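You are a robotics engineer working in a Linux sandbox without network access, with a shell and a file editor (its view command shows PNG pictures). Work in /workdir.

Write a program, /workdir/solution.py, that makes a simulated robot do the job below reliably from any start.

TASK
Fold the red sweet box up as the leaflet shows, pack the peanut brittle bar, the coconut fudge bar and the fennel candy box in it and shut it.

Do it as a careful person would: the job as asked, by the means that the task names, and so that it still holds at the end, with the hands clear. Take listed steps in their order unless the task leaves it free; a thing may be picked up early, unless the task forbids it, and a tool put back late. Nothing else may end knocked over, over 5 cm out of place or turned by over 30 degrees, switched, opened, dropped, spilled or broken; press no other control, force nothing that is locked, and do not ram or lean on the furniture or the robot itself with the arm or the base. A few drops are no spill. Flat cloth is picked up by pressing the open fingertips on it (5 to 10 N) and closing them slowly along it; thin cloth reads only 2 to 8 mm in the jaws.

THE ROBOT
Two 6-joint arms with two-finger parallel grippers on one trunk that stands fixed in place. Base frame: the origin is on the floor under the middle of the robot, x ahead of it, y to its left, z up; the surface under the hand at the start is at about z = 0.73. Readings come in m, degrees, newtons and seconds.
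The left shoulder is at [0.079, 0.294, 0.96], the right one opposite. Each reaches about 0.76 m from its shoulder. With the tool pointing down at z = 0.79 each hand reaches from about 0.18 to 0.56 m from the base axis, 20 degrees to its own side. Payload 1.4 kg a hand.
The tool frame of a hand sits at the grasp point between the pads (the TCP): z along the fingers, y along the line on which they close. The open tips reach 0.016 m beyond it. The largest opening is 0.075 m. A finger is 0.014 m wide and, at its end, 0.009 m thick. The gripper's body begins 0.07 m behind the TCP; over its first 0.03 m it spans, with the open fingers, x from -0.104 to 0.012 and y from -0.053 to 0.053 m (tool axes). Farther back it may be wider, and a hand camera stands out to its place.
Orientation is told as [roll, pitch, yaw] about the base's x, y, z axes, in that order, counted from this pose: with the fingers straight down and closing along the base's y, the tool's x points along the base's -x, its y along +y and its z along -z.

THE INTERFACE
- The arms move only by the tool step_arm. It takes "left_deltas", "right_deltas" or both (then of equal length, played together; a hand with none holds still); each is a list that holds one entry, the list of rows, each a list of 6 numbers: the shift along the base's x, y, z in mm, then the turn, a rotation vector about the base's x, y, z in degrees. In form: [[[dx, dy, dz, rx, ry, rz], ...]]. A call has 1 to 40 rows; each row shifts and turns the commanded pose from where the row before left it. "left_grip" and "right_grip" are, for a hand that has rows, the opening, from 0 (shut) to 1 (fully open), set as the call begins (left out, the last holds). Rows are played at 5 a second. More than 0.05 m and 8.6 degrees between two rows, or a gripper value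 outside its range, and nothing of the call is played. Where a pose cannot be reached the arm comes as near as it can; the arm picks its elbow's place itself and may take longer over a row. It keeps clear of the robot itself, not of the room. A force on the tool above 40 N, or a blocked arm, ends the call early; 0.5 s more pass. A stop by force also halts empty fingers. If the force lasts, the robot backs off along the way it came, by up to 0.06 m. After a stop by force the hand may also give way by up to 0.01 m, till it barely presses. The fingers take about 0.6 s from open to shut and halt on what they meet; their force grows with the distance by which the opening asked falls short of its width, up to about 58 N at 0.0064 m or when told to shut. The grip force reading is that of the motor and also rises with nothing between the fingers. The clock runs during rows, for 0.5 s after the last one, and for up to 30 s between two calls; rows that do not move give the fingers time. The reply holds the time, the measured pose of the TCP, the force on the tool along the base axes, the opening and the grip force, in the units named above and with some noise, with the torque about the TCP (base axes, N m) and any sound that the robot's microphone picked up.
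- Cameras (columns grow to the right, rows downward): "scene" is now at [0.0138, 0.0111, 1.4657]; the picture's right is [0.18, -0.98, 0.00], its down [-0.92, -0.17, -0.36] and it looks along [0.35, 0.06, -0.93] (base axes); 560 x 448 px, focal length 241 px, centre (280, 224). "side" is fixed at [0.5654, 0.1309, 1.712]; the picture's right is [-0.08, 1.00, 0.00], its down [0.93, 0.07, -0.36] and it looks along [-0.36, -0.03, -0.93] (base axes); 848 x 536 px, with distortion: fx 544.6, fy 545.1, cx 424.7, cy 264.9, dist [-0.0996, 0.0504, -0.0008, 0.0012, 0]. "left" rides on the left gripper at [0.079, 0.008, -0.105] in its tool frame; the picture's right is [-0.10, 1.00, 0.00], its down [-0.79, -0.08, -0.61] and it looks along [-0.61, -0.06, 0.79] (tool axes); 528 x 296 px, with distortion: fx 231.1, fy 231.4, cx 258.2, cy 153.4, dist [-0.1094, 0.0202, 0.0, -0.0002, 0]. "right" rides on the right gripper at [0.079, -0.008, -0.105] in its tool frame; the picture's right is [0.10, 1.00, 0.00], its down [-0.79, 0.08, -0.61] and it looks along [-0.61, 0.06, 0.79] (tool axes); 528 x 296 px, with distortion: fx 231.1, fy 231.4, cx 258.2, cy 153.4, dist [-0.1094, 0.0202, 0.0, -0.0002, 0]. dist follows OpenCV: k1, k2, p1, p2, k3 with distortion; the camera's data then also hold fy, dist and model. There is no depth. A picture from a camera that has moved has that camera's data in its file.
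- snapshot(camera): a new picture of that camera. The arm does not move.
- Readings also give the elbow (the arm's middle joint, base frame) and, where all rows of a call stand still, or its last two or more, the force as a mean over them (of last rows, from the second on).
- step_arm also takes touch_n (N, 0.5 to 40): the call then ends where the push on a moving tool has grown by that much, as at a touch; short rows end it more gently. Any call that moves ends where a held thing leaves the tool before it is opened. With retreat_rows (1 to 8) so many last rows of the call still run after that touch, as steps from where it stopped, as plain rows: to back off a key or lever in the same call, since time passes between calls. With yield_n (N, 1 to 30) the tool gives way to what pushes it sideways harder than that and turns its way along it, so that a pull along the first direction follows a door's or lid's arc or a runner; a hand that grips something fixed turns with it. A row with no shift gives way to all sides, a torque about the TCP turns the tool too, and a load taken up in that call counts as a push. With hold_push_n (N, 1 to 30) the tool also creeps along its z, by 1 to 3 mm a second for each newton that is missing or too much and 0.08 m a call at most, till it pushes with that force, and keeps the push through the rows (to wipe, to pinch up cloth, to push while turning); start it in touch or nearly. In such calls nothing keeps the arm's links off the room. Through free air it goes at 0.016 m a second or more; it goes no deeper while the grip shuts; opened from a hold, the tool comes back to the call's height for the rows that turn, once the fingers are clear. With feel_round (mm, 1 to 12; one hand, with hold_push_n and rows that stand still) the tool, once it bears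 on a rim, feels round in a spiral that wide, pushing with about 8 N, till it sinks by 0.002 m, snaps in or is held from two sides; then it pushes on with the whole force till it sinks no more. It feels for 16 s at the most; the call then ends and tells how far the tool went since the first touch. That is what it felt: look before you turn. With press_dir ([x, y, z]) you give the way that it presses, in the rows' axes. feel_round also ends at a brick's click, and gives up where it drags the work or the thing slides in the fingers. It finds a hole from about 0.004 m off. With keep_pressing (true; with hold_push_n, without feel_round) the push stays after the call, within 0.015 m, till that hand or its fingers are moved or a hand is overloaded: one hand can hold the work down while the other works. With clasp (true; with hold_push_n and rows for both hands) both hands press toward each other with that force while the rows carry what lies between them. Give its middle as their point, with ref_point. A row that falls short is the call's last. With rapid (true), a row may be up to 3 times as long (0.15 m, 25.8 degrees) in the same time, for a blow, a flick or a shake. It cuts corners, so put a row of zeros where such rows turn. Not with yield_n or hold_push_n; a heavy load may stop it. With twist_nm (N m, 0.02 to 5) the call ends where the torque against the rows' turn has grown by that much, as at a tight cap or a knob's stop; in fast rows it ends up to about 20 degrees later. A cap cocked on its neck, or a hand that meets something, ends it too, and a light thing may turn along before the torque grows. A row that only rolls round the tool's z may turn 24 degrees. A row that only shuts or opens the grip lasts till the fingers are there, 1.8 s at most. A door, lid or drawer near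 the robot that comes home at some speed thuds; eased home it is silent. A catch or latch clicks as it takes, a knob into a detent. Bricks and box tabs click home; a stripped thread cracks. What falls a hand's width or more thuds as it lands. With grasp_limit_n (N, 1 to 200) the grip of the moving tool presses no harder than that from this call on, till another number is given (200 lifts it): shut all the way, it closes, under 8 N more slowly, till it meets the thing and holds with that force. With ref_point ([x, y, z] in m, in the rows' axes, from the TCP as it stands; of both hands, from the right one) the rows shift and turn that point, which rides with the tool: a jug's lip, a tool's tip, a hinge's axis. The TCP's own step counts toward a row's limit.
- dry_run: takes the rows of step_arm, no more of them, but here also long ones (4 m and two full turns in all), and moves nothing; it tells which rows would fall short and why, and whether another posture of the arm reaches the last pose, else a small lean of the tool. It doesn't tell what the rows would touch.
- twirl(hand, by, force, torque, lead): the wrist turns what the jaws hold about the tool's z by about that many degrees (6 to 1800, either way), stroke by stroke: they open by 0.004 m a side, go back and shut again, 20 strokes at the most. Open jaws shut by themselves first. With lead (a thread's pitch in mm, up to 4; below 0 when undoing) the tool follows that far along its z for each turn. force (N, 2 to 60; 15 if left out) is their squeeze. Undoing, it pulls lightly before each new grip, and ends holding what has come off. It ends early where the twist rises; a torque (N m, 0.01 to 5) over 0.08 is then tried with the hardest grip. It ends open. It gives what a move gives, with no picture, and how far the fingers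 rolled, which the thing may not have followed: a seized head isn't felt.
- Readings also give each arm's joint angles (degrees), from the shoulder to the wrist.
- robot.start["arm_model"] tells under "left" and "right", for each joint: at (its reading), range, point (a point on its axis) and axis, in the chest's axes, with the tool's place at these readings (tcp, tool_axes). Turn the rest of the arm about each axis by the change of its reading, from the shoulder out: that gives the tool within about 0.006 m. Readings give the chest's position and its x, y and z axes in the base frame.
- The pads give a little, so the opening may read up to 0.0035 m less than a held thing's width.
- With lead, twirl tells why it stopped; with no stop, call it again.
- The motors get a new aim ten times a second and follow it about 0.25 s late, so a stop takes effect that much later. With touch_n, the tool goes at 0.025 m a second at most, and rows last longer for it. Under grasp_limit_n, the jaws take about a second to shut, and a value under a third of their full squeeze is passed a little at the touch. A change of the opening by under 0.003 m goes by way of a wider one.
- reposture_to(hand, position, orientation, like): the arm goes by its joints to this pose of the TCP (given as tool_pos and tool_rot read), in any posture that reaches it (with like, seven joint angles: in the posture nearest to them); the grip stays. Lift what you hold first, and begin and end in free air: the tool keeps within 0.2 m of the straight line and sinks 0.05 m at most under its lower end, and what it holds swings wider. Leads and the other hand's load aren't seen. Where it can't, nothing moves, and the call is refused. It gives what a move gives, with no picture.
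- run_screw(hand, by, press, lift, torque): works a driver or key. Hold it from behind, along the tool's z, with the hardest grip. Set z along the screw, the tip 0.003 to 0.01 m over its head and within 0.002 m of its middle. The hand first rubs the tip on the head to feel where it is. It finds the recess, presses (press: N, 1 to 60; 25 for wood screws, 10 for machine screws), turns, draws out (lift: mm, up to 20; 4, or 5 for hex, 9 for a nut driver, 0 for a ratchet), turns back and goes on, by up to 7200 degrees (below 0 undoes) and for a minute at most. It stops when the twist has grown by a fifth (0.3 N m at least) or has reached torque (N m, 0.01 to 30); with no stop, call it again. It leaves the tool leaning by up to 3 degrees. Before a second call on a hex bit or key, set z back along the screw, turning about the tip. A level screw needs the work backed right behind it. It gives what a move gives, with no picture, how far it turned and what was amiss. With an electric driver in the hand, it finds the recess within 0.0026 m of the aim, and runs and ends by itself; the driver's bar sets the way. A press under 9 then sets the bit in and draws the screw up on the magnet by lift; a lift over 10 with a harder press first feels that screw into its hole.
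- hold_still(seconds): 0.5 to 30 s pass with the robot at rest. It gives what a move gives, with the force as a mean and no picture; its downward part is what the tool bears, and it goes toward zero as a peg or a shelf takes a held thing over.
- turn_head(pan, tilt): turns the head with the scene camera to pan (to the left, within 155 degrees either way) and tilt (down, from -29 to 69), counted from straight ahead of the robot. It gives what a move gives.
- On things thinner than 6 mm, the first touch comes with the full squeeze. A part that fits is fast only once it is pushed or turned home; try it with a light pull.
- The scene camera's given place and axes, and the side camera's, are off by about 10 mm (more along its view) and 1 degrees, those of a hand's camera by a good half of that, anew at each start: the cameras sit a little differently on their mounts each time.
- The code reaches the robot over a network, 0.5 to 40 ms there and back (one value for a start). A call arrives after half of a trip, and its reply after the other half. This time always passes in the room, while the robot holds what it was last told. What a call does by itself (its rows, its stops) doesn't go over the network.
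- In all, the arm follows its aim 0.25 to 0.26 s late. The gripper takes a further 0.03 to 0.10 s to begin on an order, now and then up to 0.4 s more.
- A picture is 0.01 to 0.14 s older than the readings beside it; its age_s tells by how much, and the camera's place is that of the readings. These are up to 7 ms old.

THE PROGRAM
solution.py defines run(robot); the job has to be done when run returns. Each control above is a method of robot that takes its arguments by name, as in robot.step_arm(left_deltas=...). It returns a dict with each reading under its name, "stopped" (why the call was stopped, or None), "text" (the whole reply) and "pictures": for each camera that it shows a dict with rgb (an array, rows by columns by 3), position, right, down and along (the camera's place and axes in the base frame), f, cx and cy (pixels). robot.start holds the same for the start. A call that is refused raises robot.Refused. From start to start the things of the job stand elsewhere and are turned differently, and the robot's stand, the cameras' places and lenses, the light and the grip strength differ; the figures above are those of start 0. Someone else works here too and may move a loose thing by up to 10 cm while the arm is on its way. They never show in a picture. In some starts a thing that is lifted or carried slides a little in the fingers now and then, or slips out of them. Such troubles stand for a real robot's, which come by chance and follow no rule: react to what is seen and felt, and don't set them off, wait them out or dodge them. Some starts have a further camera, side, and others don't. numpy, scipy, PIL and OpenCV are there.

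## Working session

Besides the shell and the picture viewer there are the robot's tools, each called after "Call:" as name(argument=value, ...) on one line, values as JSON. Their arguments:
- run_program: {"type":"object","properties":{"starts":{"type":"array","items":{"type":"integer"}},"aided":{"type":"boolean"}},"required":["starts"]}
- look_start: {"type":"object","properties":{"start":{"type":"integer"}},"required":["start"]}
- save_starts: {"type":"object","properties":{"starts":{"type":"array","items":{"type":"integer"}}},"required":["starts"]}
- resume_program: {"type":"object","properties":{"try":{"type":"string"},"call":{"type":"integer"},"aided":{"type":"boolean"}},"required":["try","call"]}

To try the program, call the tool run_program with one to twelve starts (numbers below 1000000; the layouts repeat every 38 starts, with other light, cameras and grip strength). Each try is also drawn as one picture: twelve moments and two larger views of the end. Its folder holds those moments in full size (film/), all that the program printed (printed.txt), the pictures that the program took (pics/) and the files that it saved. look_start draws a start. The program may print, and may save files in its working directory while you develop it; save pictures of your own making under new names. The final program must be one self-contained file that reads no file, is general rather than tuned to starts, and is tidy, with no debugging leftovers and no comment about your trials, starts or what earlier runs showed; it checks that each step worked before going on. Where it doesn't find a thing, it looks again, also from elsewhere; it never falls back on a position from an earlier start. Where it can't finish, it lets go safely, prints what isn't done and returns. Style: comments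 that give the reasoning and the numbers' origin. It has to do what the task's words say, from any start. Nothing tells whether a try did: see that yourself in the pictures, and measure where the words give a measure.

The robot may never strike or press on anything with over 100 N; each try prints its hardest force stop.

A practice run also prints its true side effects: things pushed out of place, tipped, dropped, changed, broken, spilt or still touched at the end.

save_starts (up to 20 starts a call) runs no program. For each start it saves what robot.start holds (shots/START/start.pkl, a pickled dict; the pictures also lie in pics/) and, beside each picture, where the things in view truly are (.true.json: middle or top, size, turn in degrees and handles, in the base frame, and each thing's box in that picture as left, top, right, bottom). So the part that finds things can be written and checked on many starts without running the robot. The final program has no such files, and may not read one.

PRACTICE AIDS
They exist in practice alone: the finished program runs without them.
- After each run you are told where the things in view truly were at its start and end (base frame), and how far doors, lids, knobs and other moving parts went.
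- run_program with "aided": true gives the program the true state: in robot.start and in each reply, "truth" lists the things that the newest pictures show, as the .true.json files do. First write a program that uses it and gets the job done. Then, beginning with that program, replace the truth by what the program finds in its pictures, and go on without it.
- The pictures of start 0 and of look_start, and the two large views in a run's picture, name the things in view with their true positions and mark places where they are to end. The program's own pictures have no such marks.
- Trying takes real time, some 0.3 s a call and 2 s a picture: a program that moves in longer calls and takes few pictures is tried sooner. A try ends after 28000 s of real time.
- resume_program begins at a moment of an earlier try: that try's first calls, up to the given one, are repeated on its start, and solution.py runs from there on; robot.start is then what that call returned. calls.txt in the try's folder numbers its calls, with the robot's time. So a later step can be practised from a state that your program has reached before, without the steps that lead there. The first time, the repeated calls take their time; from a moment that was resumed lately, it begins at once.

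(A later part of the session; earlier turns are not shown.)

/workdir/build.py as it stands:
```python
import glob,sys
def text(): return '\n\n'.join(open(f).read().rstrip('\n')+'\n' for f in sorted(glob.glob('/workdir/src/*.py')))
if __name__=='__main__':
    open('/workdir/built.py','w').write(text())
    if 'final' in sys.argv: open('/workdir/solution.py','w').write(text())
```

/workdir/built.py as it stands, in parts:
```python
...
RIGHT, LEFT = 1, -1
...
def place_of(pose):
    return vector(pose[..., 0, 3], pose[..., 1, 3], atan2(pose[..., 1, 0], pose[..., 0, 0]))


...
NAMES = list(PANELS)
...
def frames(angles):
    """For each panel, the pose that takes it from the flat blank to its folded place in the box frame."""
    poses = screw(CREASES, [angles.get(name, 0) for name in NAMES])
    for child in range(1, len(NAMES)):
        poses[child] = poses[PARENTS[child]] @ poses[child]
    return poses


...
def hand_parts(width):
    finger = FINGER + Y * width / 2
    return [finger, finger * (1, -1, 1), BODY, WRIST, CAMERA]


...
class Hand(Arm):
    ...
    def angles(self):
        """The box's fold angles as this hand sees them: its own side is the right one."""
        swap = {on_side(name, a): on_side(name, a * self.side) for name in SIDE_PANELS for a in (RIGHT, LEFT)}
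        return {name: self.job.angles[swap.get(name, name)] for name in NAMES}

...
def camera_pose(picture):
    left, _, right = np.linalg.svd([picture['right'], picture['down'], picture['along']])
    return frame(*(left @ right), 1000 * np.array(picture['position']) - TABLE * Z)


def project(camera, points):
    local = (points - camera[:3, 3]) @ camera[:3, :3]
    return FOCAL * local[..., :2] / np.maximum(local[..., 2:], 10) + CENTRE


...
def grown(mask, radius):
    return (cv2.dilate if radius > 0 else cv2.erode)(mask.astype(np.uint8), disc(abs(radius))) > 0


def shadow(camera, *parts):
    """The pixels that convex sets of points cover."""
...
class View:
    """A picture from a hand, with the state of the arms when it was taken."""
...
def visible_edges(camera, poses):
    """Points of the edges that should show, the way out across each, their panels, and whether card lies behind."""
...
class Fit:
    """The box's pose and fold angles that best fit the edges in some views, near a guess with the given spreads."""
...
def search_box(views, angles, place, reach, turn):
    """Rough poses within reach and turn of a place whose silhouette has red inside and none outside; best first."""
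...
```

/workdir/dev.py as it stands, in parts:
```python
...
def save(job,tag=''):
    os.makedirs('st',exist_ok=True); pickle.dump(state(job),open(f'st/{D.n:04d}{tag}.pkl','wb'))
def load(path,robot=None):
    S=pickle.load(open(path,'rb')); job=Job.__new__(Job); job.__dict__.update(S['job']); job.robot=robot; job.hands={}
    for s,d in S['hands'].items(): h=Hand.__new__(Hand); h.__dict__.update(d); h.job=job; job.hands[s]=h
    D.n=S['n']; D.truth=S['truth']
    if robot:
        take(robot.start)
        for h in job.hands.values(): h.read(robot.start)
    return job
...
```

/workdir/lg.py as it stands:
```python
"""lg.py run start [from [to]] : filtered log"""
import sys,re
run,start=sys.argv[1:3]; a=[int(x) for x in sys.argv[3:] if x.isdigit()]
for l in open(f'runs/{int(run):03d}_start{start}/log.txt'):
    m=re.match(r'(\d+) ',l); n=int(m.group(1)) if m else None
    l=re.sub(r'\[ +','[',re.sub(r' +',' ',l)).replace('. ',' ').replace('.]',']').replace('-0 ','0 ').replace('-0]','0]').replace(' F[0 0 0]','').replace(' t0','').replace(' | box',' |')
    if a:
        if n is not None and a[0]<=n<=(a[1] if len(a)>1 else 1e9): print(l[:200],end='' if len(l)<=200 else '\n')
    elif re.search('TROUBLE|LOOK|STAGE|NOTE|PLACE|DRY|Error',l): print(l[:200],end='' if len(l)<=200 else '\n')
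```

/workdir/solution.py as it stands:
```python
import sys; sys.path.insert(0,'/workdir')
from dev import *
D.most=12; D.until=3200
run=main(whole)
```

Call:
run_program(starts=[381], aided=true)

```text
start 381: the program ran to its end; ended at 1712 s after 919 calls; force stops 1, the hardest at 40 N; side effects: none; picture: runs/104_start381/film.png
truly, at the start (base frame, m): red sweet box middle [0.456, -0.069, 0.731], turned -76.0 degrees; peanut brittle bar middle [0.261, 0.199, 0.738], turned -105.0 degrees; red sweet box inside top [0.46, -0.068, 0.733], turned -76.0 degrees; coconut fudge bar middle [0.339, 0.389, 0.738], turned -101.0 degrees; fennel candy box middle [0.439, 0.285, 0.739], turned -140.0 degrees; red sweet box front wall middle [0.368, -0.092, 0.731], turned to 0.0 degrees (shut 90.0, open 0.0); red sweet box left front ear middle [0.34, 0.021, 0.731], turned to -0.0 degrees (shut 90.0, open 0.0); red sweet box left outer wall middle [0.425, 0.053, 0.731], turned to -0.0 degrees (shut 90.0, open 0.0); red sweet box right front ear middle [0.398, -0.204, 0.731], turned to -0.0 degrees (shut 90.0, open 0.0); red sweet box left wall top middle [0.416, 0.088, 0.731], turned to 0.0 degrees (shut 90.0, open 0.0); red sweet box left inner wall middle [0.407, 0.122, 0.731], turned to 0.0 degrees (shut 90.0, open 0.0); red sweet box right outer wall middle [0.487, -0.191, 0.731], turned to -0.0 degrees (shut 90.0, open 0.0); red sweet box back wall middle [0.545, -0.047, 0.731], turned to -0.0 degrees (shut 90.0, open 0.0); red sweet box left back ear middle [0.515, 0.066, 0.731], turned to 0.0 degrees (shut 90.0, open 0.0); red sweet box right wall top middle [0.496, -0.226, 0.731], turned to 0.0 degrees (shut 90.0, open 0.0);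 red sweet box right inner wall middle [0.505, -0.26, 0.731], turned to 0.0 degrees (shut 90.0, open 0.0)
truly, at the end (base frame, m): red sweet box middle [0.427, 0.064, 0.731], turned -77.0 degrees; red sweet box inside top [0.431, 0.065, 0.733], turned -77.0 degrees; fennel candy box middle [0.416, 0.055, 0.775], turned 103.0 degrees; red sweet box left wall top middle [0.407, 0.152, 0.797], turned to 81.4 degrees (shut 90.0, open 0.0); red sweet box lid middle [0.428, 0.065, 0.794], turned to 91.7 degrees (shut 90.0, open 0.0); red sweet box front wall middle [0.369, 0.051, 0.764], turned to 89.6 degrees (shut 90.0, open 0.0); red sweet box tuck flap middle [0.372, 0.052, 0.763], turned to 87.9 degrees (shut 90.0, open 0.0); red sweet box left front ear middle [0.375, 0.145, 0.763], turned to 89.5 degrees (shut 90.0, open 0.0); red sweet box left lid wing middle [0.411, 0.14, 0.77], turned to 100.4 degrees (shut 90.0, open 0.0); red sweet box left inner wall middle [0.408, 0.149, 0.766], turned to 97.9 degrees (shut 90.0, open 0.0); red sweet box left outer wall middle [0.406, 0.155, 0.764], turned to 89.6 degrees (shut 90.0, open 0.0); red sweet box left back ear middle [0.438, 0.159, 0.762], turned to 89.5 degrees (shut 90.0, open 0.0); red sweet box right wall top middle [0.447, -0.023, 0.797], turned to 85.1 degrees (shut 90.0, open 0.0); red sweet box right lid wing middle [0.446, -0.011, 0.77], turned to 100.2 degrees (shut 90.0, open 0.0); red sweet box right front ear middle [0.415, -0.031, 0.763], turned to 89.5 degrees (shut 90.0, open 0.0); red sweet box back wall middle [0.484, 0.078, 0.764], turned to 90.6 degrees (shut 90.0, open 0.0)
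truly, parts that move: red sweet box front wall turns from 90 (shut) to 0 (open) degrees: 0 at the start, 0 to 153.8 on the way, 89.6 at the end; red sweet box left front ear turns from 90 (shut) to 0 (open) degrees: -0 at the start, -49.5 to 153 on the way, 89.5 at the end; red sweet box left outer wall turns from 90 (shut) to 0 (open) degrees: -0 at the start, -0.1 to 90.4 on the way, 89.6 at the end; red sweet box right front ear turns from 90 (shut) to 0 (open) degrees: -0 at the start, -49.5 to 149 on the way, 89.5 at the end; red sweet box left wall top turns from 90 (shut) to 0 (open) degrees: 0 at the start, -3 to 98.8 on the way, 81.4 at the end; red sweet box left inner wall turns from 90 (shut) to 0 (open) degrees: 0 at the start, 0 to 111.1 on the way, 97.9 at the end; red sweet box right outer wall turns from 90 (shut) to 0 (open) degrees: -0 at the start, -0.1 to 90.4 on the way, 89.6 at the end; red sweet box back wall turns from 90 (shut) to 0 (open) degrees: -0 at the start, -0.1 to 148.4 on the way, 90.6 at the end
survey():1 front():6 back():3 ear(1,back):1 ear(1,front):1 ear(-1,back):2 ear(-1,front):1 side(-1):4 side(1):4 pack(peanutbri:1 pack(coconutfu:1 pack(fennelcan:1 wing(1):1 wing(-1):1 flap():1 shut_lid():1 troubles 2
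calls 919 clock 1712 real 3020 cpu 255
```

```bash
cd /workdir; python3 build.py final; cmp solution.py solution_103.py && echo restored; python3 lg.py 104 381 | tail -22; n=$(grep -n "STAGE fold_flap" runs/104_start381/log.txt | cut -d: -f2 | cut -d' ' -f1); python3 lg.py 104 381 $n $((n+22))
```

```text
restored
735 1387s PLACE [399.7 106.6 37.8] left [12]
757 1422s LOOK 1v 190 0.73 0.014 cpu0.7 [398.8 107.2 38.3] err [1.2 -0.9 -0.2] {'back': -4, 'lid': 5, 'flap': 6, 'top': -4, 'wing': 4, 'left wing': 5} 
757 1422s STAGE pack(fennelcandybox)
757 1422s PLACE [398.8 105.7 38.2] left [12]
779 1461s LOOK 1v 171 0.77 0.005 cpu0.1 [397.8 106.2 38.3] err [2.4 -2.2 -0.4] {} 
779 1461s STAGE fold_wing(1)
779 1461s PLACE [405 100 6] right [12]
790 1477s LOOK 1v 134 0.84 0.000 cpu0.1 [400.8 100.2 5.3] err [-0.3 0 0 ] {'front': -5} 
814 1515s LOOK 2v 328 0.71 0.015 cpu3.4 [398.8 98.2 4.3] err [-0.1 -0.3 0.6] {} 
814 1515s STAGE fold_wing(-1)
814 1515s PLACE [405 100 12] left [12]
824 1536s LOOK 1v 208 0.84 0.012 cpu0.1 [398.8 92.2 10.3] err [0.2 -0.4 -0.3] {'front': -4, 'top': -4} 
835 1551s LOOK 1v 132 0.80 0.004 cpu0.1 [398.9 91.2 10.3] err [0.7 0.8 -0.3] {} 
860 1588s LOOK 2v 288 0.76 0.004 cpu0.5 [398.9 91.2 10.3] err [1.5 -0.2 -0.7] {} 
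860 1588s STAGE fold_flap()
860 1588s PLACE [435 60 12] left [12]
870 1608s LOOK 1v 178 0.76 0.005 cpu0.1 [426 65.4 13.3] err [-2.5 -1.4 -0.5] {} 
888 1640s LOOK 2v 296 0.68 0.006 cpu3.6 [426 65.4 12.3] err [0.3 0.7 0.5] {'top': -4} 
888 1640s STAGE shut_lid()
888 1640s PLACE [426.7 65.3 12.8] left [12]
914 1689s LOOK 2v 201 0.69 0.000 cpu9.1 [433 65.4 13.3] err [0.1 0.3 0.4] {'lid': -7, 'top': -4} 
917 1702s LOOK 3v 343 0.69 0.000 cpu8.8 [433 65.4 13.3] err [0 1.8 0.5] {'flap': -4, 'top': -4} 
860 1588s LOOK 2v 288 0.76 0.004 cpu0.5 [398.9 91.2 10.3] err [1.5 -0.2 -0.7] {} 
860 1588s STAGE fold_flap()
860 1588s TRY fold_flap() 1
860 1588s PLACE [435 60 12] left [12]
862 1598s travel:702 l [272 -66 282] err[-3 -2 2][1 2 0] w74.9 |[-1.5 0.2 0.7]
863 1600s carry:1652 r [81 -33 45] err[-5 -7 0][-1 0 1] F[0 0 -2] w2.5 |[28.4 21.6 3.7]
864 1600s carry:1655 r [49 -57 45] err[1 1 -1][0 0 0] F[0 0 -2] w2.5 |[-0.4 1.2 0.5] t1
865 1601s retreat:730 r [49 -58 45] err[1 1 -1][0 0 0] w2.5 |[-0.4 1.2 0.5] t1
866 1603s retreat:731 r [46 -60 45] err[-3 -1 0][0 0 0] w26.7 |[-0.4 1.2 0.5]
867 1604s retreat:735 r [85 -58 95] err[2 1 -1][0 -1 0] w26.7 |[-0.4 1.2 0.5]
869 1608s travel:702 r [78 -10 218] err[-2 0 -3][1 -1 0] w74.8 |[-0.4 1.2 0.5]
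870 1608s LOOK 1v 178 0.76 0.005 cpu0.1 [426 65.4 13.3] err [-2.5 -1.4 -0.5] {} 
872 1615s travel:702 r [379 -225 282] err[2 -2 2][0 0 0] w74.8 |[2.5 1.4 0.5]
874 1618s travel:702 l [22 55 271] err[-1 -3 0][-2 0 1] w40.1 |[2.5 1.4 0.5]
875 1620s fold_flap:2492 l [-2 56 215] err[-2 -2 1][-1 0 1] w40.1 |[2.5 1.4 0.5]
876 1621s shut_jaws:1533 l [-3 56 214] err[-3 -3 0][-1 0 1] w1.8 lid=1 flap=-2 |[2.5 1.4 0.5]
877 1622s fold_flap:2494 l [-2 57 214] err[-2 -2 0][-1 0 0] F[0 0 -6] w1.8 |[2.2 0.4 0.5]
878 1626s bend:1528 l [-4 37 188] err[-4 -2 3][0 0 0] F[0 0 -6] w1.8 flap=85 base=4 |[3.4 1.1 0.5] t4
880 1632s bend:1528 l [-2 35 205] err[-2 -1 1][-1 0 0] w1.8 flap=46 base=0 |[2.5 1.4 -0.5]
881 1633s release:2160 l [-1 36 206] err[-1 0 3][-1 -1 0] w33.8 |[2.5 1.4 -0.5]
882 1634s release:2161 l [30 2 235] err[-2 -1 1][-1 0 0] w33.8 |[2.5 1.4 -0.5]
```

```bash
cd /workdir; for d in runs/09[6-9]_start* runs/10[0-2]_start*; do [ -f $d/log.txt ] || continue; echo "== $d"; awk '/STAGE fold_flap/{p=1} /STAGE shut_lid/{p=0} p' $d/log.txt | grep -E "fold_flap:|bend:|LOOK|TROUBLE|shut_jaws" | sed -E 's/ +/ /g; s/\[ /[/g' | grep -E "LOOK|TROUBLE|bend|shut_jaws" | cut -c1-150 | tail -7; done 2>/dev/null | tail -150
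```

```text
== runs/096_start3
== runs/097_start0
== runs/097_start12
== runs/097_start16
== runs/097_start17
801 1581s shut_jaws:1489 l [2 58 208] err[2 -1 -6][-1 -1 0] F[0. 0. 0.] w1.8 | box[-0.2 -2.8 0.1] t0
803 1586s bend:1484 l [1 41 185] err[1 0 0][1 0 -1] F[0. 0. -6.] w1.8 flap=86 base=4 | box[0.8 -2.9 0.1] t4
805 1592s bend:1484 l [2 35 200] err[2 -1 -4][0 0 0] F[0. 0. 0.] w1.8 flap=47 base=0 | box[-0.2 -2.8 0.1] t0
813 1600s LOOK 2v 437 0.82 0.001 cpu0.6 [377. -42.9 1.5] err [1.6 -0.2 -0.2] {} 
== runs/097_start18
== runs/097_start21
845 1708s LOOK 1v 187 0.81 0.004 cpu0.1 [351.5 -35. 0.2] err [0.5 1.3 -0.4] {} 
851 1720s shut_jaws:1489 l [4 65 210] err[4 2 -4][0 -1 0] F[0. 0. 0.] w1.8 | box[0.5 -0.3 0.4] t0
853 1725s bend:1484 l [3 48 187] err[3 1 2][2 0 -1] F[0. 0. -6.] w1.8 flap=86 base=5 | box[0.5 -0.5 0.4] t5
855 1731s bend:1484 l [4 44 201] err[4 0 -3][0 -1 0] F[0. 0. 0.] w1.8 flap=48 base=0 | box[0.5 -1.3 0.4] t0
863 1738s LOOK 2v 426 0.78 0.008 cpu0.6 [351.5 -36. 0.2] err [0.2 1.1 -0.7] {'lid': 4} 
== runs/097_start23
848 1685s LOOK 1v 175 0.81 0.001 cpu1.0 [370.6 -41.1 -10.1] err [-1.5 0.1 -0.2] {} 
852 1692s shut_jaws:1489 r [2 83 206] err[2 -1 -7][0 -1 0] F[0. 0. 0.] w1.8 | box[2.4 0.1 0.2] t0
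854 1697s bend:1484 r [1 68 185] err[1 3 -1][1 0 -1] F[0. 0. -6.] w1.8 flap=86 base=5 | box[0.6 -1.4 -0.8] t5
856 1703s bend:1484 r [2 66 199] err[2 1 -5][0 0 0] F[0. 0. 0.] w1.8 lid=-2 flap=48 base=0 | box[1.5 -0.1 0.2] t0
864 1711s LOOK 2v 363 0.72 0.003 cpu5.6 [370.6 -41.1 -10.1] err [-0.9 0.2 -0. ] {} 
== runs/097_start24
952 1836s LOOK 1v 182 0.74 0.004 cpu0.1 [358.7 -19.2 -6. ] err [-1. 0.4 -0.2] {} 
956 1843s shut_jaws:1489 r [-2 77 210] err[-2 0 -4][-1 0 0] F[0. 0. 0.] w2.0 | box[1. -0.4 0.2] t0
958 1848s bend:1484 r [-2 55 188] err[-2 1 2][1 0 0] F[0. 0. -6.] w2.0 lid=0 flap=85 base=4 | box[0.9 0.4 0.2] t4
960 1854s bend:1484 r [-1 51 202] err[-1 -1 -2][-1 0 0] F[0. 0. 0.] w2.0 flap=46 base=0 | box[0.9 0.6 0.2] t0
968 1860s LOOK 2v 343 0.72 0.003 cpu0.3 [359.7 -19.2 -6. ] err [-1. 0.3 -0.2] {} 
== runs/097_start26
803 1601s LOOK 1v 219 0.65 0.030 UNSOUND cpu1.9 [411.5 -36. -22.1] err [-1.2 -0.4 -0.1] {} 
806 1605s LOOK 2v 409 0.71 0.018 UNSOUND cpu3.3 [411.5 -36. -22.1] err [-1.7 0.4 -0.1] {} 
809 1612s LOOK 3v 569 0.72 0.012 cpu4.7 [411.5 -36. -22.1] err [-2. -0.1 -0.2] {} 
813 1624s shut_jaws:1489 r [0 80 210] err[0 -1 -3][0 0 0] F[0. 0. 0.] w1.9 | box[2. 0.1 0.2] t0
815 1629s bend:1484 r [0 64 188] err[0 3 2][1 0 -1] F[0. 0. -6.] w1.9 flap=87 base=6 | box[2. -0.2 -0.8] t6
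817 1635s bend:1484 r [1 59 203] err[1 0 -2][0 0 0] F[0. 0. 0.] w1.9 lid=-3 flap=48 base=0 | box[2. 0.1 0.2] t0
825 1643s LOOK 2v 374 0.77 0.009 cpu0.5 [411.5 -36. -22.1] err [-1.3 -0.9 0.2] {'lid': 5} 
== runs/097_start31
== runs/097_start34
== runs/097_start35
981 2016s LOOK 1v 185 0.82 0.005 cpu0.1 [363.1 -36.7 -11. ] err [-1. 1.1 0.2] {} 
985 2023s shut_jaws:1489 r [1 76 212] err[1 1 -1][0 0 0] F[0. 0. 0.] w1.8 | box[1. -1.1 -0.2] t0
987 2028s bend:1484 r [1 56 187] err[1 1 1][1 0 0] F[0. 0. -6.] w1.8 lid=0 flap=87 base=6 | box[2. -1.2 -0.2] t6
989 2034s bend:1484 r [1 52 203] err[1 -1 -1][0 0 0] F[0. 0. 0.] w1.8 lid=-3 flap=49 base=0 | box[2.2 -1.9 0.8] t0
997 2042s LOOK 2v 369 0.72 0.005 cpu0.4 [362.1 -37.7 -10. ] err [0.1 -0.1 -0.1] {'lid': 4} 
== runs/101_start28
== runs/102_start13
835 1559s shut_jaws:1521 l [3 65 211] err[3 0 -3][0 -1 0] F[0. 0. 0.] w1.9 lid=-3 | box[0.5 -0.1 0.9] t0
837 1564s bend:1516 l [2 46 187] err[2 1 1][1 0 -1] F[0. 0. -6.] w1.9 lid=0 flap=86 base=5 | box[-0.5 -0.2 -0.1] t5
839 1570s bend:1516 l [3 42 202] err[3 -1 -2][0 -1 0] F[0. 0. 0.] w1.9 lid=-2 flap=48 base=0 | box[-0.6 -1. -0.1] t0
847 1576s LOOK 2v 394 0.77 0.005 cpu1.5 [370.9 18.4 5.9] err [-0.5 0.1 0.1] {'lid': 4} 
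== runs/102_start15
896 1725s shut_jaws:1521 r [-1 87 212] err[-1 -1 0][0 0 0] F[0. 0. 0.] w1.9 flap=4 | box[-1.9 0.7 0.1] t0
898 1730s bend:1516 r [-1 69 187] err[-1 1 2][1 0 0] F[0. 0. -6.] w1.9 lid=0 flap=86 base=7 | box[-1.9 -0.7 0.1] t7
900 1735s bend:1516 r [0 67 204] err[0 -1 -1][0 0 0] F[0. 0. 0.] w1.9 lid=-4 flap=49 base=0 | box[-1.9 -0.3 0.1] t0
908 1743s LOOK 2v 397 0.70 0.008 cpu4.5 [341.2 -40.9 -1.1] err [-0.1 -0.3 -0.2] {} 
== runs/102_start19
899 1696s shut_jaws:1521 r [0 73 213] err[0 0 0][0 0 0] F[0. 0. 0.] w1.8 | box[-2. -0.2 -0.4] t0
901 1700s bend:1516 r [-2 49 186] err[-2 -3 0][0 0 0] F[0. 0. -6.] w1.8 flap=86 base=5 | box[-1. 0.6 -0.4] t5
903 1706s bend:1516 r [1 49 204] err[1 0 -1][0 0 0] F[0. 0. 0.] w1.8 flap=48 base=0 | box[-1. -0.2 -0.4] t0
911 1715s LOOK 2v 375 0.67 0.004 cpu4.1 [355.8 -20.8 0.2] err [-0.7 5.3 0.3] {'wing': -14} WRONG
== runs/102_start20
942 1816s shut_jaws:1521 r [-1 68 210] err[-1 -1 -4][0 0 0] F[0. 0. 0.] w2.0 | box[-2.2 -0. -0.3] t0
944 1820s bend:1516 r [0 49 188] err[0 0 2][1 0 0] F[0. 0. -6.] w2.0 flap=86 base=5 | box[-1.3 -0.1 -0.3] t5
946 1826s bend:1516 r [0 45 202] err[0 -1 -2][0 0 0] F[0. 0. 0.] w2.0 flap=48 base=0 | box[-1.3 0.1 0.7] t0
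954 1834s LOOK 2v 445 0.78 0.004 cpu1.8 [343.3 -0.8 -5.9] err [-2.2 -0.9 -0.4] {'lid': 6} 
== runs/102_start25
862 1570s shut_jaws:1521 l [0 68 211] err[0 0 -3][0 0 0] F[0. 0. 0.] w1.9 | box[-0.1 -0.8 0. ] t0
864 1575s bend:1516 l [0 53 187] err[0 2 1][1 0 -1] F[0. 0. -6.] w1.9 lid=0 flap=87 base=7 | box[0.9 -1.2 1. ] t7
866 1581s bend:1516 l [-1 49 203] err[-1 1 -2][0 0 0] F[0. 0. 0.] w1.9 lid=-3 flap=49 base=0 | box[0.9 0.2 0. ] t0
874 1590s LOOK 2v 379 0.72 0.008 cpu4.2 [326.6 -28.1 -0.4] err [-1.2 1.1 0. ] {'lid': 4} 
== runs/102_start27
864 1572s LOOK 1v 213 0.77 0.001 cpu0.1 [381.5 20.8 5.6] err [-0.8 -0.2 -0.6] {} 
870 1584s shut_jaws:1521 l [2 76 213] err[2 1 0][0 0 0] F[0. 0. 0.] w2.0 flap=2 | box[0.8 0.2 0.6] t0
872 1589s bend:1516 l [0 58 186] err[0 2 0][0 0 0] F[0. 0. -6.] w2.0 flap=86 base=6 | box[0.8 -0.2 0.6] t6
874 1595s bend:1516 l [2 54 204] err[2 0 0][0 0 0] F[0. 0. 0.] w2.0 flap=48 base=0 | box[0.8 1.2 -0.4] t0
882 1602s LOOK 2v 331 0.67 0.003 cpu2.9 [382.5 20.8 4.6] err [-0.3 0.6 0.3] {} 
== runs/102_start28
== runs/102_start29
829 1596s LOOK 1v 209 0.79 0.001 cpu0.1 [401.9 -34.1 -16.8] err [-0.8 1.3 0.4] {} 
833 1602s shut_jaws:1521 r [2 84 213] err[2 0 1][0 0 0] F[0. 0. 0.] w1.9 flap=2 | box[0.8 -1.3 -0.4] t0
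835 1607s bend:1516 r [2 62 186] err[2 0 0][0 0 -1] F[0. 0. -6.] w1.9 flap=88 base=7 | box[-0.5 -4.3 -1.4] t7
837 1613s bend:1516 r [2 59 205] err[2 -1 0][0 0 0] F[0. 0. 0.] w1.9 lid=-3 flap=49 base=0 | box[-0.8 -2.9 -0.4] t0
845 1621s LOOK 2v 386 0.74 0.000 cpu0.4 [400.9 -32.1 -16.8] err [-1.3 0.1 0.7] {'lid': 4} 
== runs/102_start31
1061 1958s LOOK 1v 179 0.79 0.001 cpu2.1 [339.6 -102.8 -24.8] err [-1.1 1.4 -0. ] {} 
1065 1966s shut_jaws:1521 r [0 69 212] err[0 -1 -2][0 0 0] F[0. 0. 0.] w1.7 | box[0.6 -0.5 0. ] t0
1067 1971s bend:1516 r [-1 48 186] err[-1 -2 0][0 0 0] F[0. 0. -6.] w1.7 flap=86 base=4 | box[1.1 -1.5 0. ] t4
1069 1977s bend:1516 r [2 46 203] err[2 -2 -1][0 0 0] F[0. 0. 0.] w1.7 flap=48 base=0 | box[2.4 -1.8 1. ] t0
1077 1986s LOOK 2v 378 0.75 0.000 cpu0.4 [338.6 -103.8 -23.8] err [-0.8 0.3 -0.4] {'left top': -4} 
== runs/102_start32
804 1557s shut_jaws:1521 l [3 66 209] err[3 -3 -5][-1 -1 0] F[0. 0. 0.] w1.9 | box[-0.3 -0.5 0.3] t0
806 1562s bend:1516 l [2 51 187] err[2 0 1][1 0 -1] F[0. 0. -6.] w1.9 lid=0 flap=85 base=5 | box[-1.3 1.3 0.3] t5
808 1568s bend:1516 l [3 48 201] err[3 0 -4][0 -1 0] F[0. 0. 0.] w2.2 lid=-2 flap=47 base=0 | box[-1.3 0.5 0.3] t0
816 1575s LOOK 2v 416 0.78 0.002 cpu1.3 [344.3 -42. 1.4] err [1.4 -0.4 -0.6] {'lid': 5} 
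== runs/102_start36
774 1455s shut_jaws:1521 l [2 64 213] err[2 -2 -1][-1 0 0] F[0. 0. 0.] w2.1 flap=-2 | box[0.2 0.9 -0.2] t0
776 1460s bend:1516 l [1 43 187] err[1 -3 2][0 1 0] F[0. 0. -6.] w2.1 flap=84 base=4 | box[0.2 1.8 -0.2] t4
778 1466s bend:1516 l [3 41 205] err[3 -2 1][-1 0 0] F[0. 0. 0.] w2.1 flap=46 base=0 | box[0.2 0.9 -0.2] t0
786 1474s LOOK 2v 385 0.72 0.002 cpu2.0 [375.9 -28.2 -0.3] err [1.8 -1.4 0.4] {'lid': 4} 
== runs/102_start37
944 1787s LOOK 1v 196 0.74 0.000 cpu0.1 [397.3 42.5 4.9] err [-3.8 -3. 0.1] {} 
950 1799s shut_jaws:1521 l [3 75 210] err[3 0 -3][0 0 0] F[0. 0. 0.] w1.9 | box[3.7 2. -0.1] t0
952 1804s bend:1516 l [3 56 187] err[3 0 1][1 0 0] F[0. 0. -6.] w1.9 flap=85 base=4 | box[3.8 2.8 -0.1] t4
954 1810s bend:1516 l [4 52 203] err[4 -2 -1][0 0 0] F[0. 0. 0.] w1.9 flap=46 base=0 | box[3.7 2. -0.1] t0
962 1818s LOOK 2v 413 0.75 0.001 cpu1.8 [396.3 42.5 4.9] err [1.7 0.6 0.1] {'lid': 4, 'top': -12} WRONG
```

```bash
cd /workdir; cat src/50_sight.py | sed -n 1,300p; cat runs/103_start381/pics/995_left.json; nproc
```

```text
# ---------------------------------------------------------------------------------------------------- pictures

# Only the hand cameras are used: they are the ones that can be tied to the fingertips.
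FOCAL, CENTRE, SIZE = 232, np.array([320, 184]), (640, 368)         # the pictures are redrawn without distortion


def camera_pose(picture):
    left, _, right = np.linalg.svd([picture['right'], picture['down'], picture['along']])
    return frame(*(left @ right), 1000 * np.array(picture['position']) - TABLE * Z)


def project(camera, points):
    local = (points - camera[:3, 3]) @ camera[:3, :3]
    return FOCAL * local[..., :2] / np.maximum(local[..., 2:], 10) + CENTRE


def look_up(image, pixels):
    return image[np.clip(pixels[..., 1] + .5, 0, SIZE[1] - 1).astype(int),
                 np.clip(pixels[..., 0] + .5, 0, SIZE[0] - 1).astype(int)]


def blend(image, pixels):
    return cv2.remap(image, pixels.astype(np.float32), None, cv2.INTER_LINEAR, borderMode=cv2.BORDER_REPLICATE)


def disc(radius):
    return cv2.getStructuringElement(cv2.MORPH_ELLIPSE, (2 * radius + 1, 2 * radius + 1))


def grown(mask, radius):
    return (cv2.dilate if radius > 0 else cv2.erode)(mask.astype(np.uint8), disc(abs(radius))) > 0


def shadow(camera, *parts):
    """The pixels that convex sets of points cover."""
    mask = np.zeros(SIZE[::-1], np.uint8)
    for points in parts:
        points = points[(points - camera[:3, 3]) @ camera[:3, 2] > 10]
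        if len(points) > 2:
            cv2.fillConvexPoly(mask, cv2.convexHull(np.rint(8 * project(camera, points)).astype(np.int32)), 1, shift=3)
    return mask > 0


class View:
    """A picture from a hand, with the state of the arms when it was taken."""

    def __init__(self, hand, picture):
        self.side, self.joints, self.lag, self.width = hand.side, hand.joints, hand.joints - hand.commanded, hand.width
        lens = np.array([[picture['f'], 0, picture['cx'] - .5], [0, picture['fy'], picture['cy'] - .5], [0, 0, 1]])
        ideal = np.array([[FOCAL, 0, CENTRE[0]], [0, FOCAL, CENTRE[1]], [0, 0, 1.]])
        source = cv2.initUndistortRectifyMap(lens, np.array(picture['dist'], float), None, ideal, SIZE, cv2.CV_32FC2)[0]
        self.rgb = cv2.remap(picture['rgb'], source, None, cv2.INTER_CUBIC, borderMode=cv2.BORDER_REPLICATE)
        self.border = ((source < 2) | (source > np.array(picture['rgb'].shape[1::-1]) - 3)).any(-1)
        self.border[[0, -1]] = self.border[:, [0, -1]] = True
        self.other = hand.other.bulk()
        self.develop()
        self.settle(hand)

    def develop(self):
        red, green, _ = np.moveaxis(self.rgb.astype(np.float32), -1, 0)
        self.redness = red - 1.1 * green                    # about nought on the table, the fingers and white paper
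        self.card = cv2.blur(red - 1.8 * green, (3, 3)) > 4         # the orange and pink wrappers are paler than this

    def settle(self, hand):
        """Work out where the camera was and what the robot hid, from the hand's present calibration."""
        self.camera = hand.true(self.joints, self.lag)[0] @ hand.mount
        own = shadow(hand.mount, *hand_parts(self.width)[:3], hand.load)
        self.blind = self.border | grown(own, 3) | grown(shadow(self.camera, *self.other), 4)

    def sees(self, points):
        return ~look_up(self.blind, project(self.camera, points))


def find_edges(image, camera, points, across, reach, floor):
    """How far (in pixels) along each direction the image falls off most sharply, and by what share of its level."""
    steps = np.arange(-reach - 3, reach + 3.1, .5)
    pixel = norm(points - camera[:3, 3]) / FOCAL
    profile = blend(image, project(camera, points[:, None] + across[:, None] * np.outer(pixel, steps)[..., None]))
    drop, steps = profile[:, 2:-6] - profile[:, 6:-2], steps[4:-4]
    share = drop / np.maximum(profile[:, :-8], floor)
    best = (share * np.exp(-(steps / reach) ** 2 / 2)).argmax(1)
    offset = steps[best]
    for _ in range(3):              # the edge is at the middle of the fall
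        weight = np.maximum(drop, 1e-3) ** 3 * np.exp(-((steps - offset[:, None]) / 1.6) ** 4)
        offset = weight @ steps / weight.sum(1)
    return offset, share[np.arange(len(best)), best]


def robust_step(effects, misses, noise, scale, state, spread):
    """The change of a state that best explains the misses (Cauchy weights, a prior of nought); its covariance."""
    effects, change = effects * spread, np.zeros(len(state))
    for _ in range(5):
        weights = 1 / noise ** 2 / (1 + ((misses - effects @ change) / scale) ** 2)
        normal = effects.T @ (effects * weights[:, None]) + np.eye(len(state))
        change = np.linalg.solve(normal, effects.T @ (weights * misses) - state / spread)
    return change * spread, inv(normal) * np.outer(spread, spread)


def facing(along, sight, outward):
    """Unit vectors square to an edge and to the line of sight, on the outward side."""
    across = unit(np.cross(along, sight))
    return across * np.where(dot(across, outward) < 0, -1, 1)[:, None]


def twist_effects(points, across, centre):
    """How far a shift (mm) and a turn about the centre (degrees) move the points across their edges."""
    return np.hstack([across, np.cross(points - centre, across) * DEG])


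def fit_mount(hand, views):
    """The camera's place in the tool frame, from the outlines of the open fingers. Its given place is 5 mm off."""
    outer = [(4.2, 3.3, 15), (6.4, 6.8, -14), (6, 19.1, -42)]       # ridges of the finger at +y, from its pad's plane
    inner = [(2, .1, 15.1), (-5.2, -.3, 14), (-18.7, 0, 0), (-30.4, .8, -13), (-52.2, 2.1, -38)]
    rows = []
    for side in (1, -1):
        for ridge, outward in ((outer, side), (inner, -side)):
            ridge = (np.array(ridge) + Y * OPEN / 2) * (1, side, 1)
            for a, b in zip(ridge, ridge[1:]):
                count = int(norm(b - a) / 2.5)
                rows += [(a + (b - a) * (i + .5) / count, b - a, Y * outward) for i in range(count)]
    points, along, outward = np.swapaxes(rows, 0, 1)
    across = facing(along, hand.mount[:3, 3] - points, outward)
    dark = -cv2.GaussianBlur(np.mean([np.sqrt(view.rgb + np.float32(4)).sum(-1) for view in views], 0), (0, 0), .8)

    trials = vector(*np.mgrid[-15:16, -15:16, -18:19:3]).reshape(-1, 3) @ hand.mount[:3, :3].T
    inside, outside = (blend(dark, project(hand.mount, points + gap * across + trials[:, None])) for gap in (-.7, .7))
    state = np.r_[trials[np.sqrt(np.maximum(inside - outside, 0)).sum(1).argmax()], 0, 0, 0]
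    for reach in (4, 3, 2.5):
        mount = inv(nudge(state)) @ hand.mount
        offset, fall = find_edges(dark, mount, points, across, reach, 1)
        pixel, good = norm(points - mount[:3, 3]) / FOCAL, fall > .6
        effects = twist_effects(points, across, 0) / pixel[:, None]
        state += robust_step(effects[good], offset[good], .6, .5, state, np.array([6, 6, 6, .45, .45, .45]))[0]
    return inv(nudge(state)) @ hand.mount


# ---------------------------------------------------------------------------------------------------- seeing the box

def card_hits(eye, targets, poses):
    """For each panel and ray: where the ray meets it (0 at the eye, 1 at the ray's target), or infinity."""
    start, flat = put(inv(poses), eye)[:, None], put(inv(poses), targets)
    along = (CARD / 2 - start[..., 2]) / ((flat - start)[..., 2] + 1e-9)
    spots = start + along[..., None] * (flat - start)
    inside = np.array([SHEET.read(outside, spot) < 0 for outside, spot in zip(OUTSIDE, spots)])
    return np.where(inside & (along > 0), along, np.inf)


def visible_edges(camera, poses):
    """Points of the edges that should show, the way out across each, their panels, and whether card lies behind."""
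    own, eye = poses[EDGE_PANELS], camera[:3, 3]
    points = dot(own[:, :3, :3], EDGE_POINTS[:, None]) + own[:, :3, 3]
    up, outward, sight = own[:, :3, 2], dot(own[:, :3, :3], EDGE_NORMALS[:, None]), eye - points
    points = points + up * np.sign(dot(up, sight))[:, None] * CARD / 2
    across, distance = facing(np.cross(up, outward), sight, outward), norm(sight)
    pixel = distance[:, None] / FOCAL
    within = card_hits(eye, points - 1.5 * pixel * across, poses)
    beyond = card_hits(eye, points + (1 + 2 * pixel) * across, poses)
    covered = np.isfinite(within).any(0)
    within[EDGE_PANELS, np.arange(len(points))] = np.inf
    in_front = np.minimum(within, beyond).min(0) > 1 - 5 / distance
    # A cut edge shows the card's pale core, so it can be seen against other panels as well.
    core_shows = EDGE_IS_CUT & (CARD * dot(outward, unit(sight)) > .8 * pixel[:, 0])
    backed_by_card = np.isfinite(beyond).any(0)
    good = covered & in_front & (~backed_by_card | core_shows | (EDGE_IS_CUT & (beyond.min(0) > 1 + 12 / distance)))
    return points[good], across[good], EDGE_PANELS[good], backed_by_card[good]


def crease_effects(poses, points, across, panels):
    """How far a degree at each crease moves the points across their edges."""
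    turns = poses @ CREASES @ inv(poses)
    return dot(put(turns, points), across).T * RIDES_ON[panels] * DEG


def stray_share(views, poses):
    """The share of the box's silhouette in which the views show no red."""
    models = [shadow(view.camera, *map(put, poses, OUTLINES)) & ~view.blind for view in views]
    return sum(grown(model & ~view.card, -2).sum() for model, view in zip(models, views)) / (np.sum(models) + 1)


class Fit:
    """The box's pose and fold angles that best fit the edges in some views, near a guess with the given spreads."""

    def __init__(self, views, box, angles, box_spread, angle_spread=0, slack=(.8, .15), reaches=(10, 6, 4, 2.5, 2)):
        count = len(NAMES)
        # The state: a nudge of the box, the changes of the angles, and a small nudge for each view's own error.
        spread = np.r_[box_spread, angle_spread + np.zeros(count), np.tile(np.repeat(slack, 3), len(views))] + 1e-4
        state, self.guess = np.zeros(len(spread)), angles
        for reach in reaches:
            self.update(box, angles, state)
            rows = [np.zeros((0, len(state) + 3))]
            for number, view in enumerate(views):
                own = slice(6 + count + 6 * number, 12 + count + 6 * number)
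                poses = self.nudged(self.box, state[own]) @ frames(self.angles)
                points, across, panels, on_red = visible_edges(view.camera, poses)
                pixel = norm(points - view.camera[:3, 3]) / FOCAL
                seen = view.sees(points + 2 * pixel[:, None] * across) & view.sees(points - 2 * pixel[:, None] * across)
                if seen.any():
                    points, across, panels, pixel = points[seen], across[seen], panels[seen], pixel[seen]
                    offset, fall = find_edges(view.redness, view.camera, points, across, reach, 25)
                    inward, rise = find_edges(view.redness, view.camera, points, -across, reach, 25)
                    rising = on_red[seen] & (fall < .2) & (rise > fall)      # a shaded panel before a lit one
                    offset, fall = np.where(rising, -inward, offset), np.where(rising, rise, fall)
                    effects = np.zeros((len(points), len(state)))
                    effects[:, :6] = effects[:, own] = twist_effects(points, across, self.box[:3, 3])
                    effects[:, 6:6 + count] = crease_effects(poses, points, across, panels)
                    good = (fall > .15) & view.sees(points + (offset * pixel)[:, None] * across)
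                    rows.append(np.c_[effects, offset * pixel, pixel, good])
            rows = np.vstack(rows)
            effects, misses, pixel, good = rows[:, :-3], rows[:, -3], rows[:, -2], rows[:, -1] > 0
            # Neighbouring points err alike, so each counts as no better than a pixel and a millimetre.
            change, self.covariance = robust_step(effects[good], misses[good], pixel[good] + 1, pixel[good] * reach / 4,
                                                  state, spread)
            state += change
        self.update(box, angles, state)
        matched = good & (np.abs(misses - effects @ change) < .6 * pixel + .7)
        self.matched, self.share = matched.sum(), matched.sum() / max(len(rows), 1)
        self.doubt = np.sqrt(np.diag(self.covariance))[:6 + count]
        telling = (effects[:, 6:6 + count] / pixel[:, None]) ** 2
        self.support = dict(zip(NAMES, matched @ telling / (telling.sum(0) + .05)))     # the same share for each crease
        self.stray = stray_share(views, self.box @ frames(self.angles))
        self.score = self.matched - (~matched).sum() / 3 - 1500 * self.stray
        self.sound = self.share > .62 and self.stray < .015 and self.matched > 50 * len(views)

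    @staticmethod
    def nudged(box, step):
        return moved(nudge(np.r_[0, 0, 0, step[3:]]) @ moved(box, -box[:3, 3]), box[:3, 3] + step[:3])

    def update(self, box, angles, state):
        self.box = self.nudged(box, state[:6])
        self.angles = {name: angles.get(name, 0) + change for name, change in zip(NAMES, state[6:])}
        self.angles['lid'] = min(self.angles['lid'], 93)        # then it lies on the side walls


def search_box(views, angles, place, reach, turn):
    """Rough poses within reach and turn of a place whose silhouette has red inside and none outside; best first."""
    images = [cv2.GaussianBlur(np.where(view.card, 1., -1) * ~view.blind, (0, 0), 2) for view in views]

    def scan(centre, step, count, yaws):
        offsets = step * vector(*np.mgrid[-count:count + 1, -count:count + 1], 0).reshape(-1, 3)
        for yaw in yaws:
            scores = 0
            for view, image in zip(views, images):
                points, across, _, on_red = visible_edges(view.camera, lying(*centre + Z * yaw) @ frames(angles))
                points, across = points[~on_red][::3] + offsets[:, None], across[~on_red][::3] * (2 + step / 1.5)
                scores = scores + sum(weight * look_up(image, project(view.camera, points + side * across)).sum(1)
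                                      for side, weight in ((-1, 1), (1, -.7)))
            yield scores.max(), *(centre + offsets[scores.argmax()] + Z * yaw)

    rough = np.array(list(scan(place, 14, int(reach / 14), np.arange(-turn, turn + 1, 8))))
    peaks = rough[(rough[:, 0] >= np.roll(rough[:, 0], 1)) & (rough[:, 0] >= np.roll(rough[:, 0], -1))]
    fine = [max(scan(peak[1:], 3.5, 5, np.arange(-8, 9, 2))) for peak in peaks[np.argsort(-peaks[:, 0])[:4]]]
    return [lying(*place) for _, *place in sorted(fine, reverse=True)]


# ---------------------------------------------------------------------------------------------------- table and sweets

FLOOR = Grid((-100, -800), (1000, 800), 4)
# Size and hue of the sweets, the longest first. Hue is the direction of the colour defined below.
SWEETS = {'peanut brittle bar': ((105, 42, 16), -52), 'coconut fudge bar': ((90, 44, 17), 22),
          'fennel candy box': ((70, 46, 18), -135)}


def colours(view, blur=3):
    """log(red / green) and log(blue / green): less the table's, that is free of shadows and colour casts."""
    logs = np.log(cv2.blur(view.rgb.astype(np.float32), (blur, blur)) + 2)
    return logs[..., [0, 2]] - logs[..., 1:2]


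def wrapper(name, view, tint, in_box):
    """The pixels that have the colour of a sweet's wrapper. Blur makes a colour paler, but keeps its hue."""
    colour = colours(view) - tint - (.1 * in_box, 0)        # the light in the box is redder
    hue = wrap(atan2(colour[..., 1], colour[..., 0]) - SWEETS[name][1])
    card = colour[..., 0] > .65 if in_box else grown(view.card, 3)
    return (np.abs(hue) < 32 - 4 * in_box) & (norm(colour) > .2) & ~card & ~view.blind


def on_floor(views, images, height=0):
    """The mean of the images over the views that see each cell of the table."""
    total, count = 0, 1e-3
    for view, image in zip(views, images):
        pixels = project(view.camera, FLOOR.points + Z * height)
        seen = ~look_up(view.blind, pixels) & (norm(FLOOR.points - view.camera[:3, 3]) < 700)
        total, count = total + seen * look_up(image, pixels), count + seen
    return total / count


def peaks_of(values, blur, count):
    """Places of the highest hills in a map of the table."""
    values = cv2.GaussianBlur(values, (0, 0), blur / FLOOR.cell)
    tops = (values == cv2.dilate(values, disc(5))) & (values > .3 * values.max())
    return FLOOR.points[tops][np.argsort(-values[tops])[:count]]


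def footprint(name, margin=0):
    length, width, _ = SWEETS[name][0]
    return vector([-1, 1, 1, -1], [-1, -1, 1, 1], 0) * (length / 2 + margin, width / 2 + margin, 0)


def solid(name):
    return np.vstack([footprint(name), footprint(name) + Z * SWEETS[name][0][2]])
{"position": [0.3126, 0.2313, 1.0541], "right": [0.964, 0.128, 0.2332], "down": [-0.0517, -0.7699, 0.6361], "along": [0.261, -0.6253, -0.7356], "f": 231.1, "cx": 258.2, "cy": 153.4, "fy": 231.4, "dist": [-0.1094, 0.0202, 0.0, -0.0002, 0], "model": "radial", "age_s": 0.018}2
```

```bash
cd /workdir; cat > t381.py <<'E'
import sys,os; os.environ['OMP_NUM_THREADS']='1'
from dev import *
from PIL import Image
st=sorted(glob.glob('runs/104_start381/st/*.pkl')); print(st[-4:])
job=load(st[-2]); print({k:round(v) for k,v in job.angles.items()})
hand=job.hands[LEFT]
def view(n):
    p=json.load(open(f'runs/103_start381/pics/{n}.json')); p['rgb']=np.array(Image.open(f'runs/103_start381/pics/{n}.png').convert('RGB'))
    hand.width=75
    v=View(hand,p); v.camera=camera_pose(p); v.blind=v.border|grown(shadow(hand.mount,*hand_parts(75)[:3]),3); return v
def draw(v,f):
    im=np.clip(v.rgb*1.8,0,255).astype(np.uint8); im=cv2.resize(im,None,fx=2,fy=2,interpolation=cv2.INTER_CUBIC)
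    pts,_,_,_=visible_edges(v.camera,f.box@frames(f.angles))
    for p in project(v.camera,pts): cv2.circle(im,(int(2*p[0]+.5),int(2*p[1]+.5)),1,(0,255,255),-1)
    return im
ims=[]
for n in sys.argv[1:]:
    v=view(n); best=None; res=[]
    for lid,flap in ((0,0),(0,47),(30,20),(15,20),(-15,0),(20,-20)):
        g=job.angles|{'lid':lid,'flap':flap}
        for b in search_box([v],g,np.array([430,20,-77.]),130,40)[:2]:
            sp=np.array([ {'lid':15,'flap':15,'wing':15,'left wing':15,'back':3}.get(k,.5) for k in NAMES])
            f=Fit([v],b,g,(40,40,25,5,5,8),sp,slack=(0,0),reaches=(16,10,6,4,2.5,2,2)); res.append(f)
    res.sort(key=lambda f:-f.score)
    for f in res[:3]: print(n,f.matched,round(f.share,2),round(f.stray,3),place_of(f.box),f.box[2,3].round(),{k:round(f.angles[k]) for k in ('back','lid','flap','wing','left wing')})
    ims.append(draw(v,res[0])[:560,200:1100])
rows=[np.hstack(ims[i:i+2]) for i in range(0,len(ims),2)]
Image.fromarray(np.vstack(rows)).save('t381.png')
E
python3 t381.py 974_left 977_left 995_left 998_left 1005_left 1014_left
```

```text
['runs/104_start381/st/0779.pkl', 'runs/104_start381/st/0814.pkl', 'runs/104_start381/st/0860.pkl', 'runs/104_start381/st/0888.pkl']
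{'base': 0, 'front': 90, 'back': 89, 'lid': 1, 'flap': 0, 'front ear': 90, 'back ear': 90, 'outer': 89, 'top': 81, 'inner': 99, 'wing': 99, 'left front ear': 90, 'left back ear': 90, 'left outer': 89, 'left top': 81, 'left inner': 99, 'left wing': 100}
974_left 198 0.66 0.07 [390.1  58.9 -85.6] -4.0 {'back': 88, 'lid': 3, 'flap': -4, 'wing': 99, 'left wing': 101}
974_left 195 0.65 0.07 [390.2  59.  -85.6] -3.0 {'back': 89, 'lid': 1, 'flap': -2, 'wing': 100, 'left wing': 100}
974_left 187 0.63 0.07 [390.3  59.  -85.6] -3.0 {'back': 89, 'lid': 0, 'flap': -2, 'wing': 101, 'left wing': 101}
977_left 187 0.66 0.071 [387.8  56.6 -86.2] 0.0 {'back': 89, 'lid': 0, 'flap': 0, 'wing': 100, 'left wing': 100}
977_left 187 0.66 0.071 [387.7  56.5 -86.2] 0.0 {'back': 89, 'lid': 1, 'flap': -1, 'wing': 100, 'left wing': 100}
977_left 179 0.63 0.071 [387.6  56.4 -86.2] -0.0 {'back': 88, 'lid': 4, 'flap': -3, 'wing': 99, 'left wing': 81}
995_left 201 0.79 0.103 [448.2  57.  -87.4] 1.0 {'back': 90, 'lid': 28, 'flap': 18, 'wing': 102, 'left wing': 100}
995_left 197 0.79 0.104 [448.1  57.2 -87.4] 2.0 {'back': 89, 'lid': 30, 'flap': 16, 'wing': 101, 'left wing': 101}
995_left 196 0.78 0.104 [448.1  57.2 -87.4] 2.0 {'back': 89, 'lid': 30, 'flap': 16, 'wing': 101, 'left wing': 101}
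998_left 128 0.76 0.137 [451.5  62.6 -87.5] 8.0 {'back': 90, 'lid': 30, 'flap': 14, 'wing': 103, 'left wing': 108}
998_left 128 0.74 0.137 [451.5  62.6 -87.4] 9.0 {'back': 89, 'lid': 31, 'flap': 13, 'wing': 103, 'left wing': 108}
998_left 99 0.56 0.205 [451.5  61.8 -87.7] 9.0 {'back': 88, 'lid': -16, 'flap': 0, 'wing': 106, 'left wing': 100}
1005_left 120 0.85 0.014 [446.7  62.1 -87.3] -1.0 {'back': 89, 'lid': 29, 'flap': 16, 'wing': 102, 'left wing': 100}
1005_left 93 0.52 0.025 [445.6  61.9 -87.4] -4.0 {'back': 88, 'lid': 29, 'flap': -44, 'wing': 99, 'left wing': 98}
1005_left 71 0.31 0.026 [ 410.2   11.1 -124.4] -14.0 {'back': 88, 'lid': 14, 'flap': 17, 'wing': 98, 'left wing': 107}
1014_left 178 0.82 0.126 [451.1  65.4 -87.8] 9.0 {'back': 89, 'lid': 31, 'flap': 13, 'wing': 88, 'left wing': 105}
1014_left 178 0.82 0.126 [451.1  65.4 -87.8] 8.0 {'back': 90, 'lid': 30, 'flap': 14, 'wing': 88, 'left wing': 105}
1014_left 178 0.82 0.127 [451.1  65.4 -87.8] 9.0 {'back': 89, 'lid': 30, 'flap': 14, 'wing': 88, 'left wing': 105}
```

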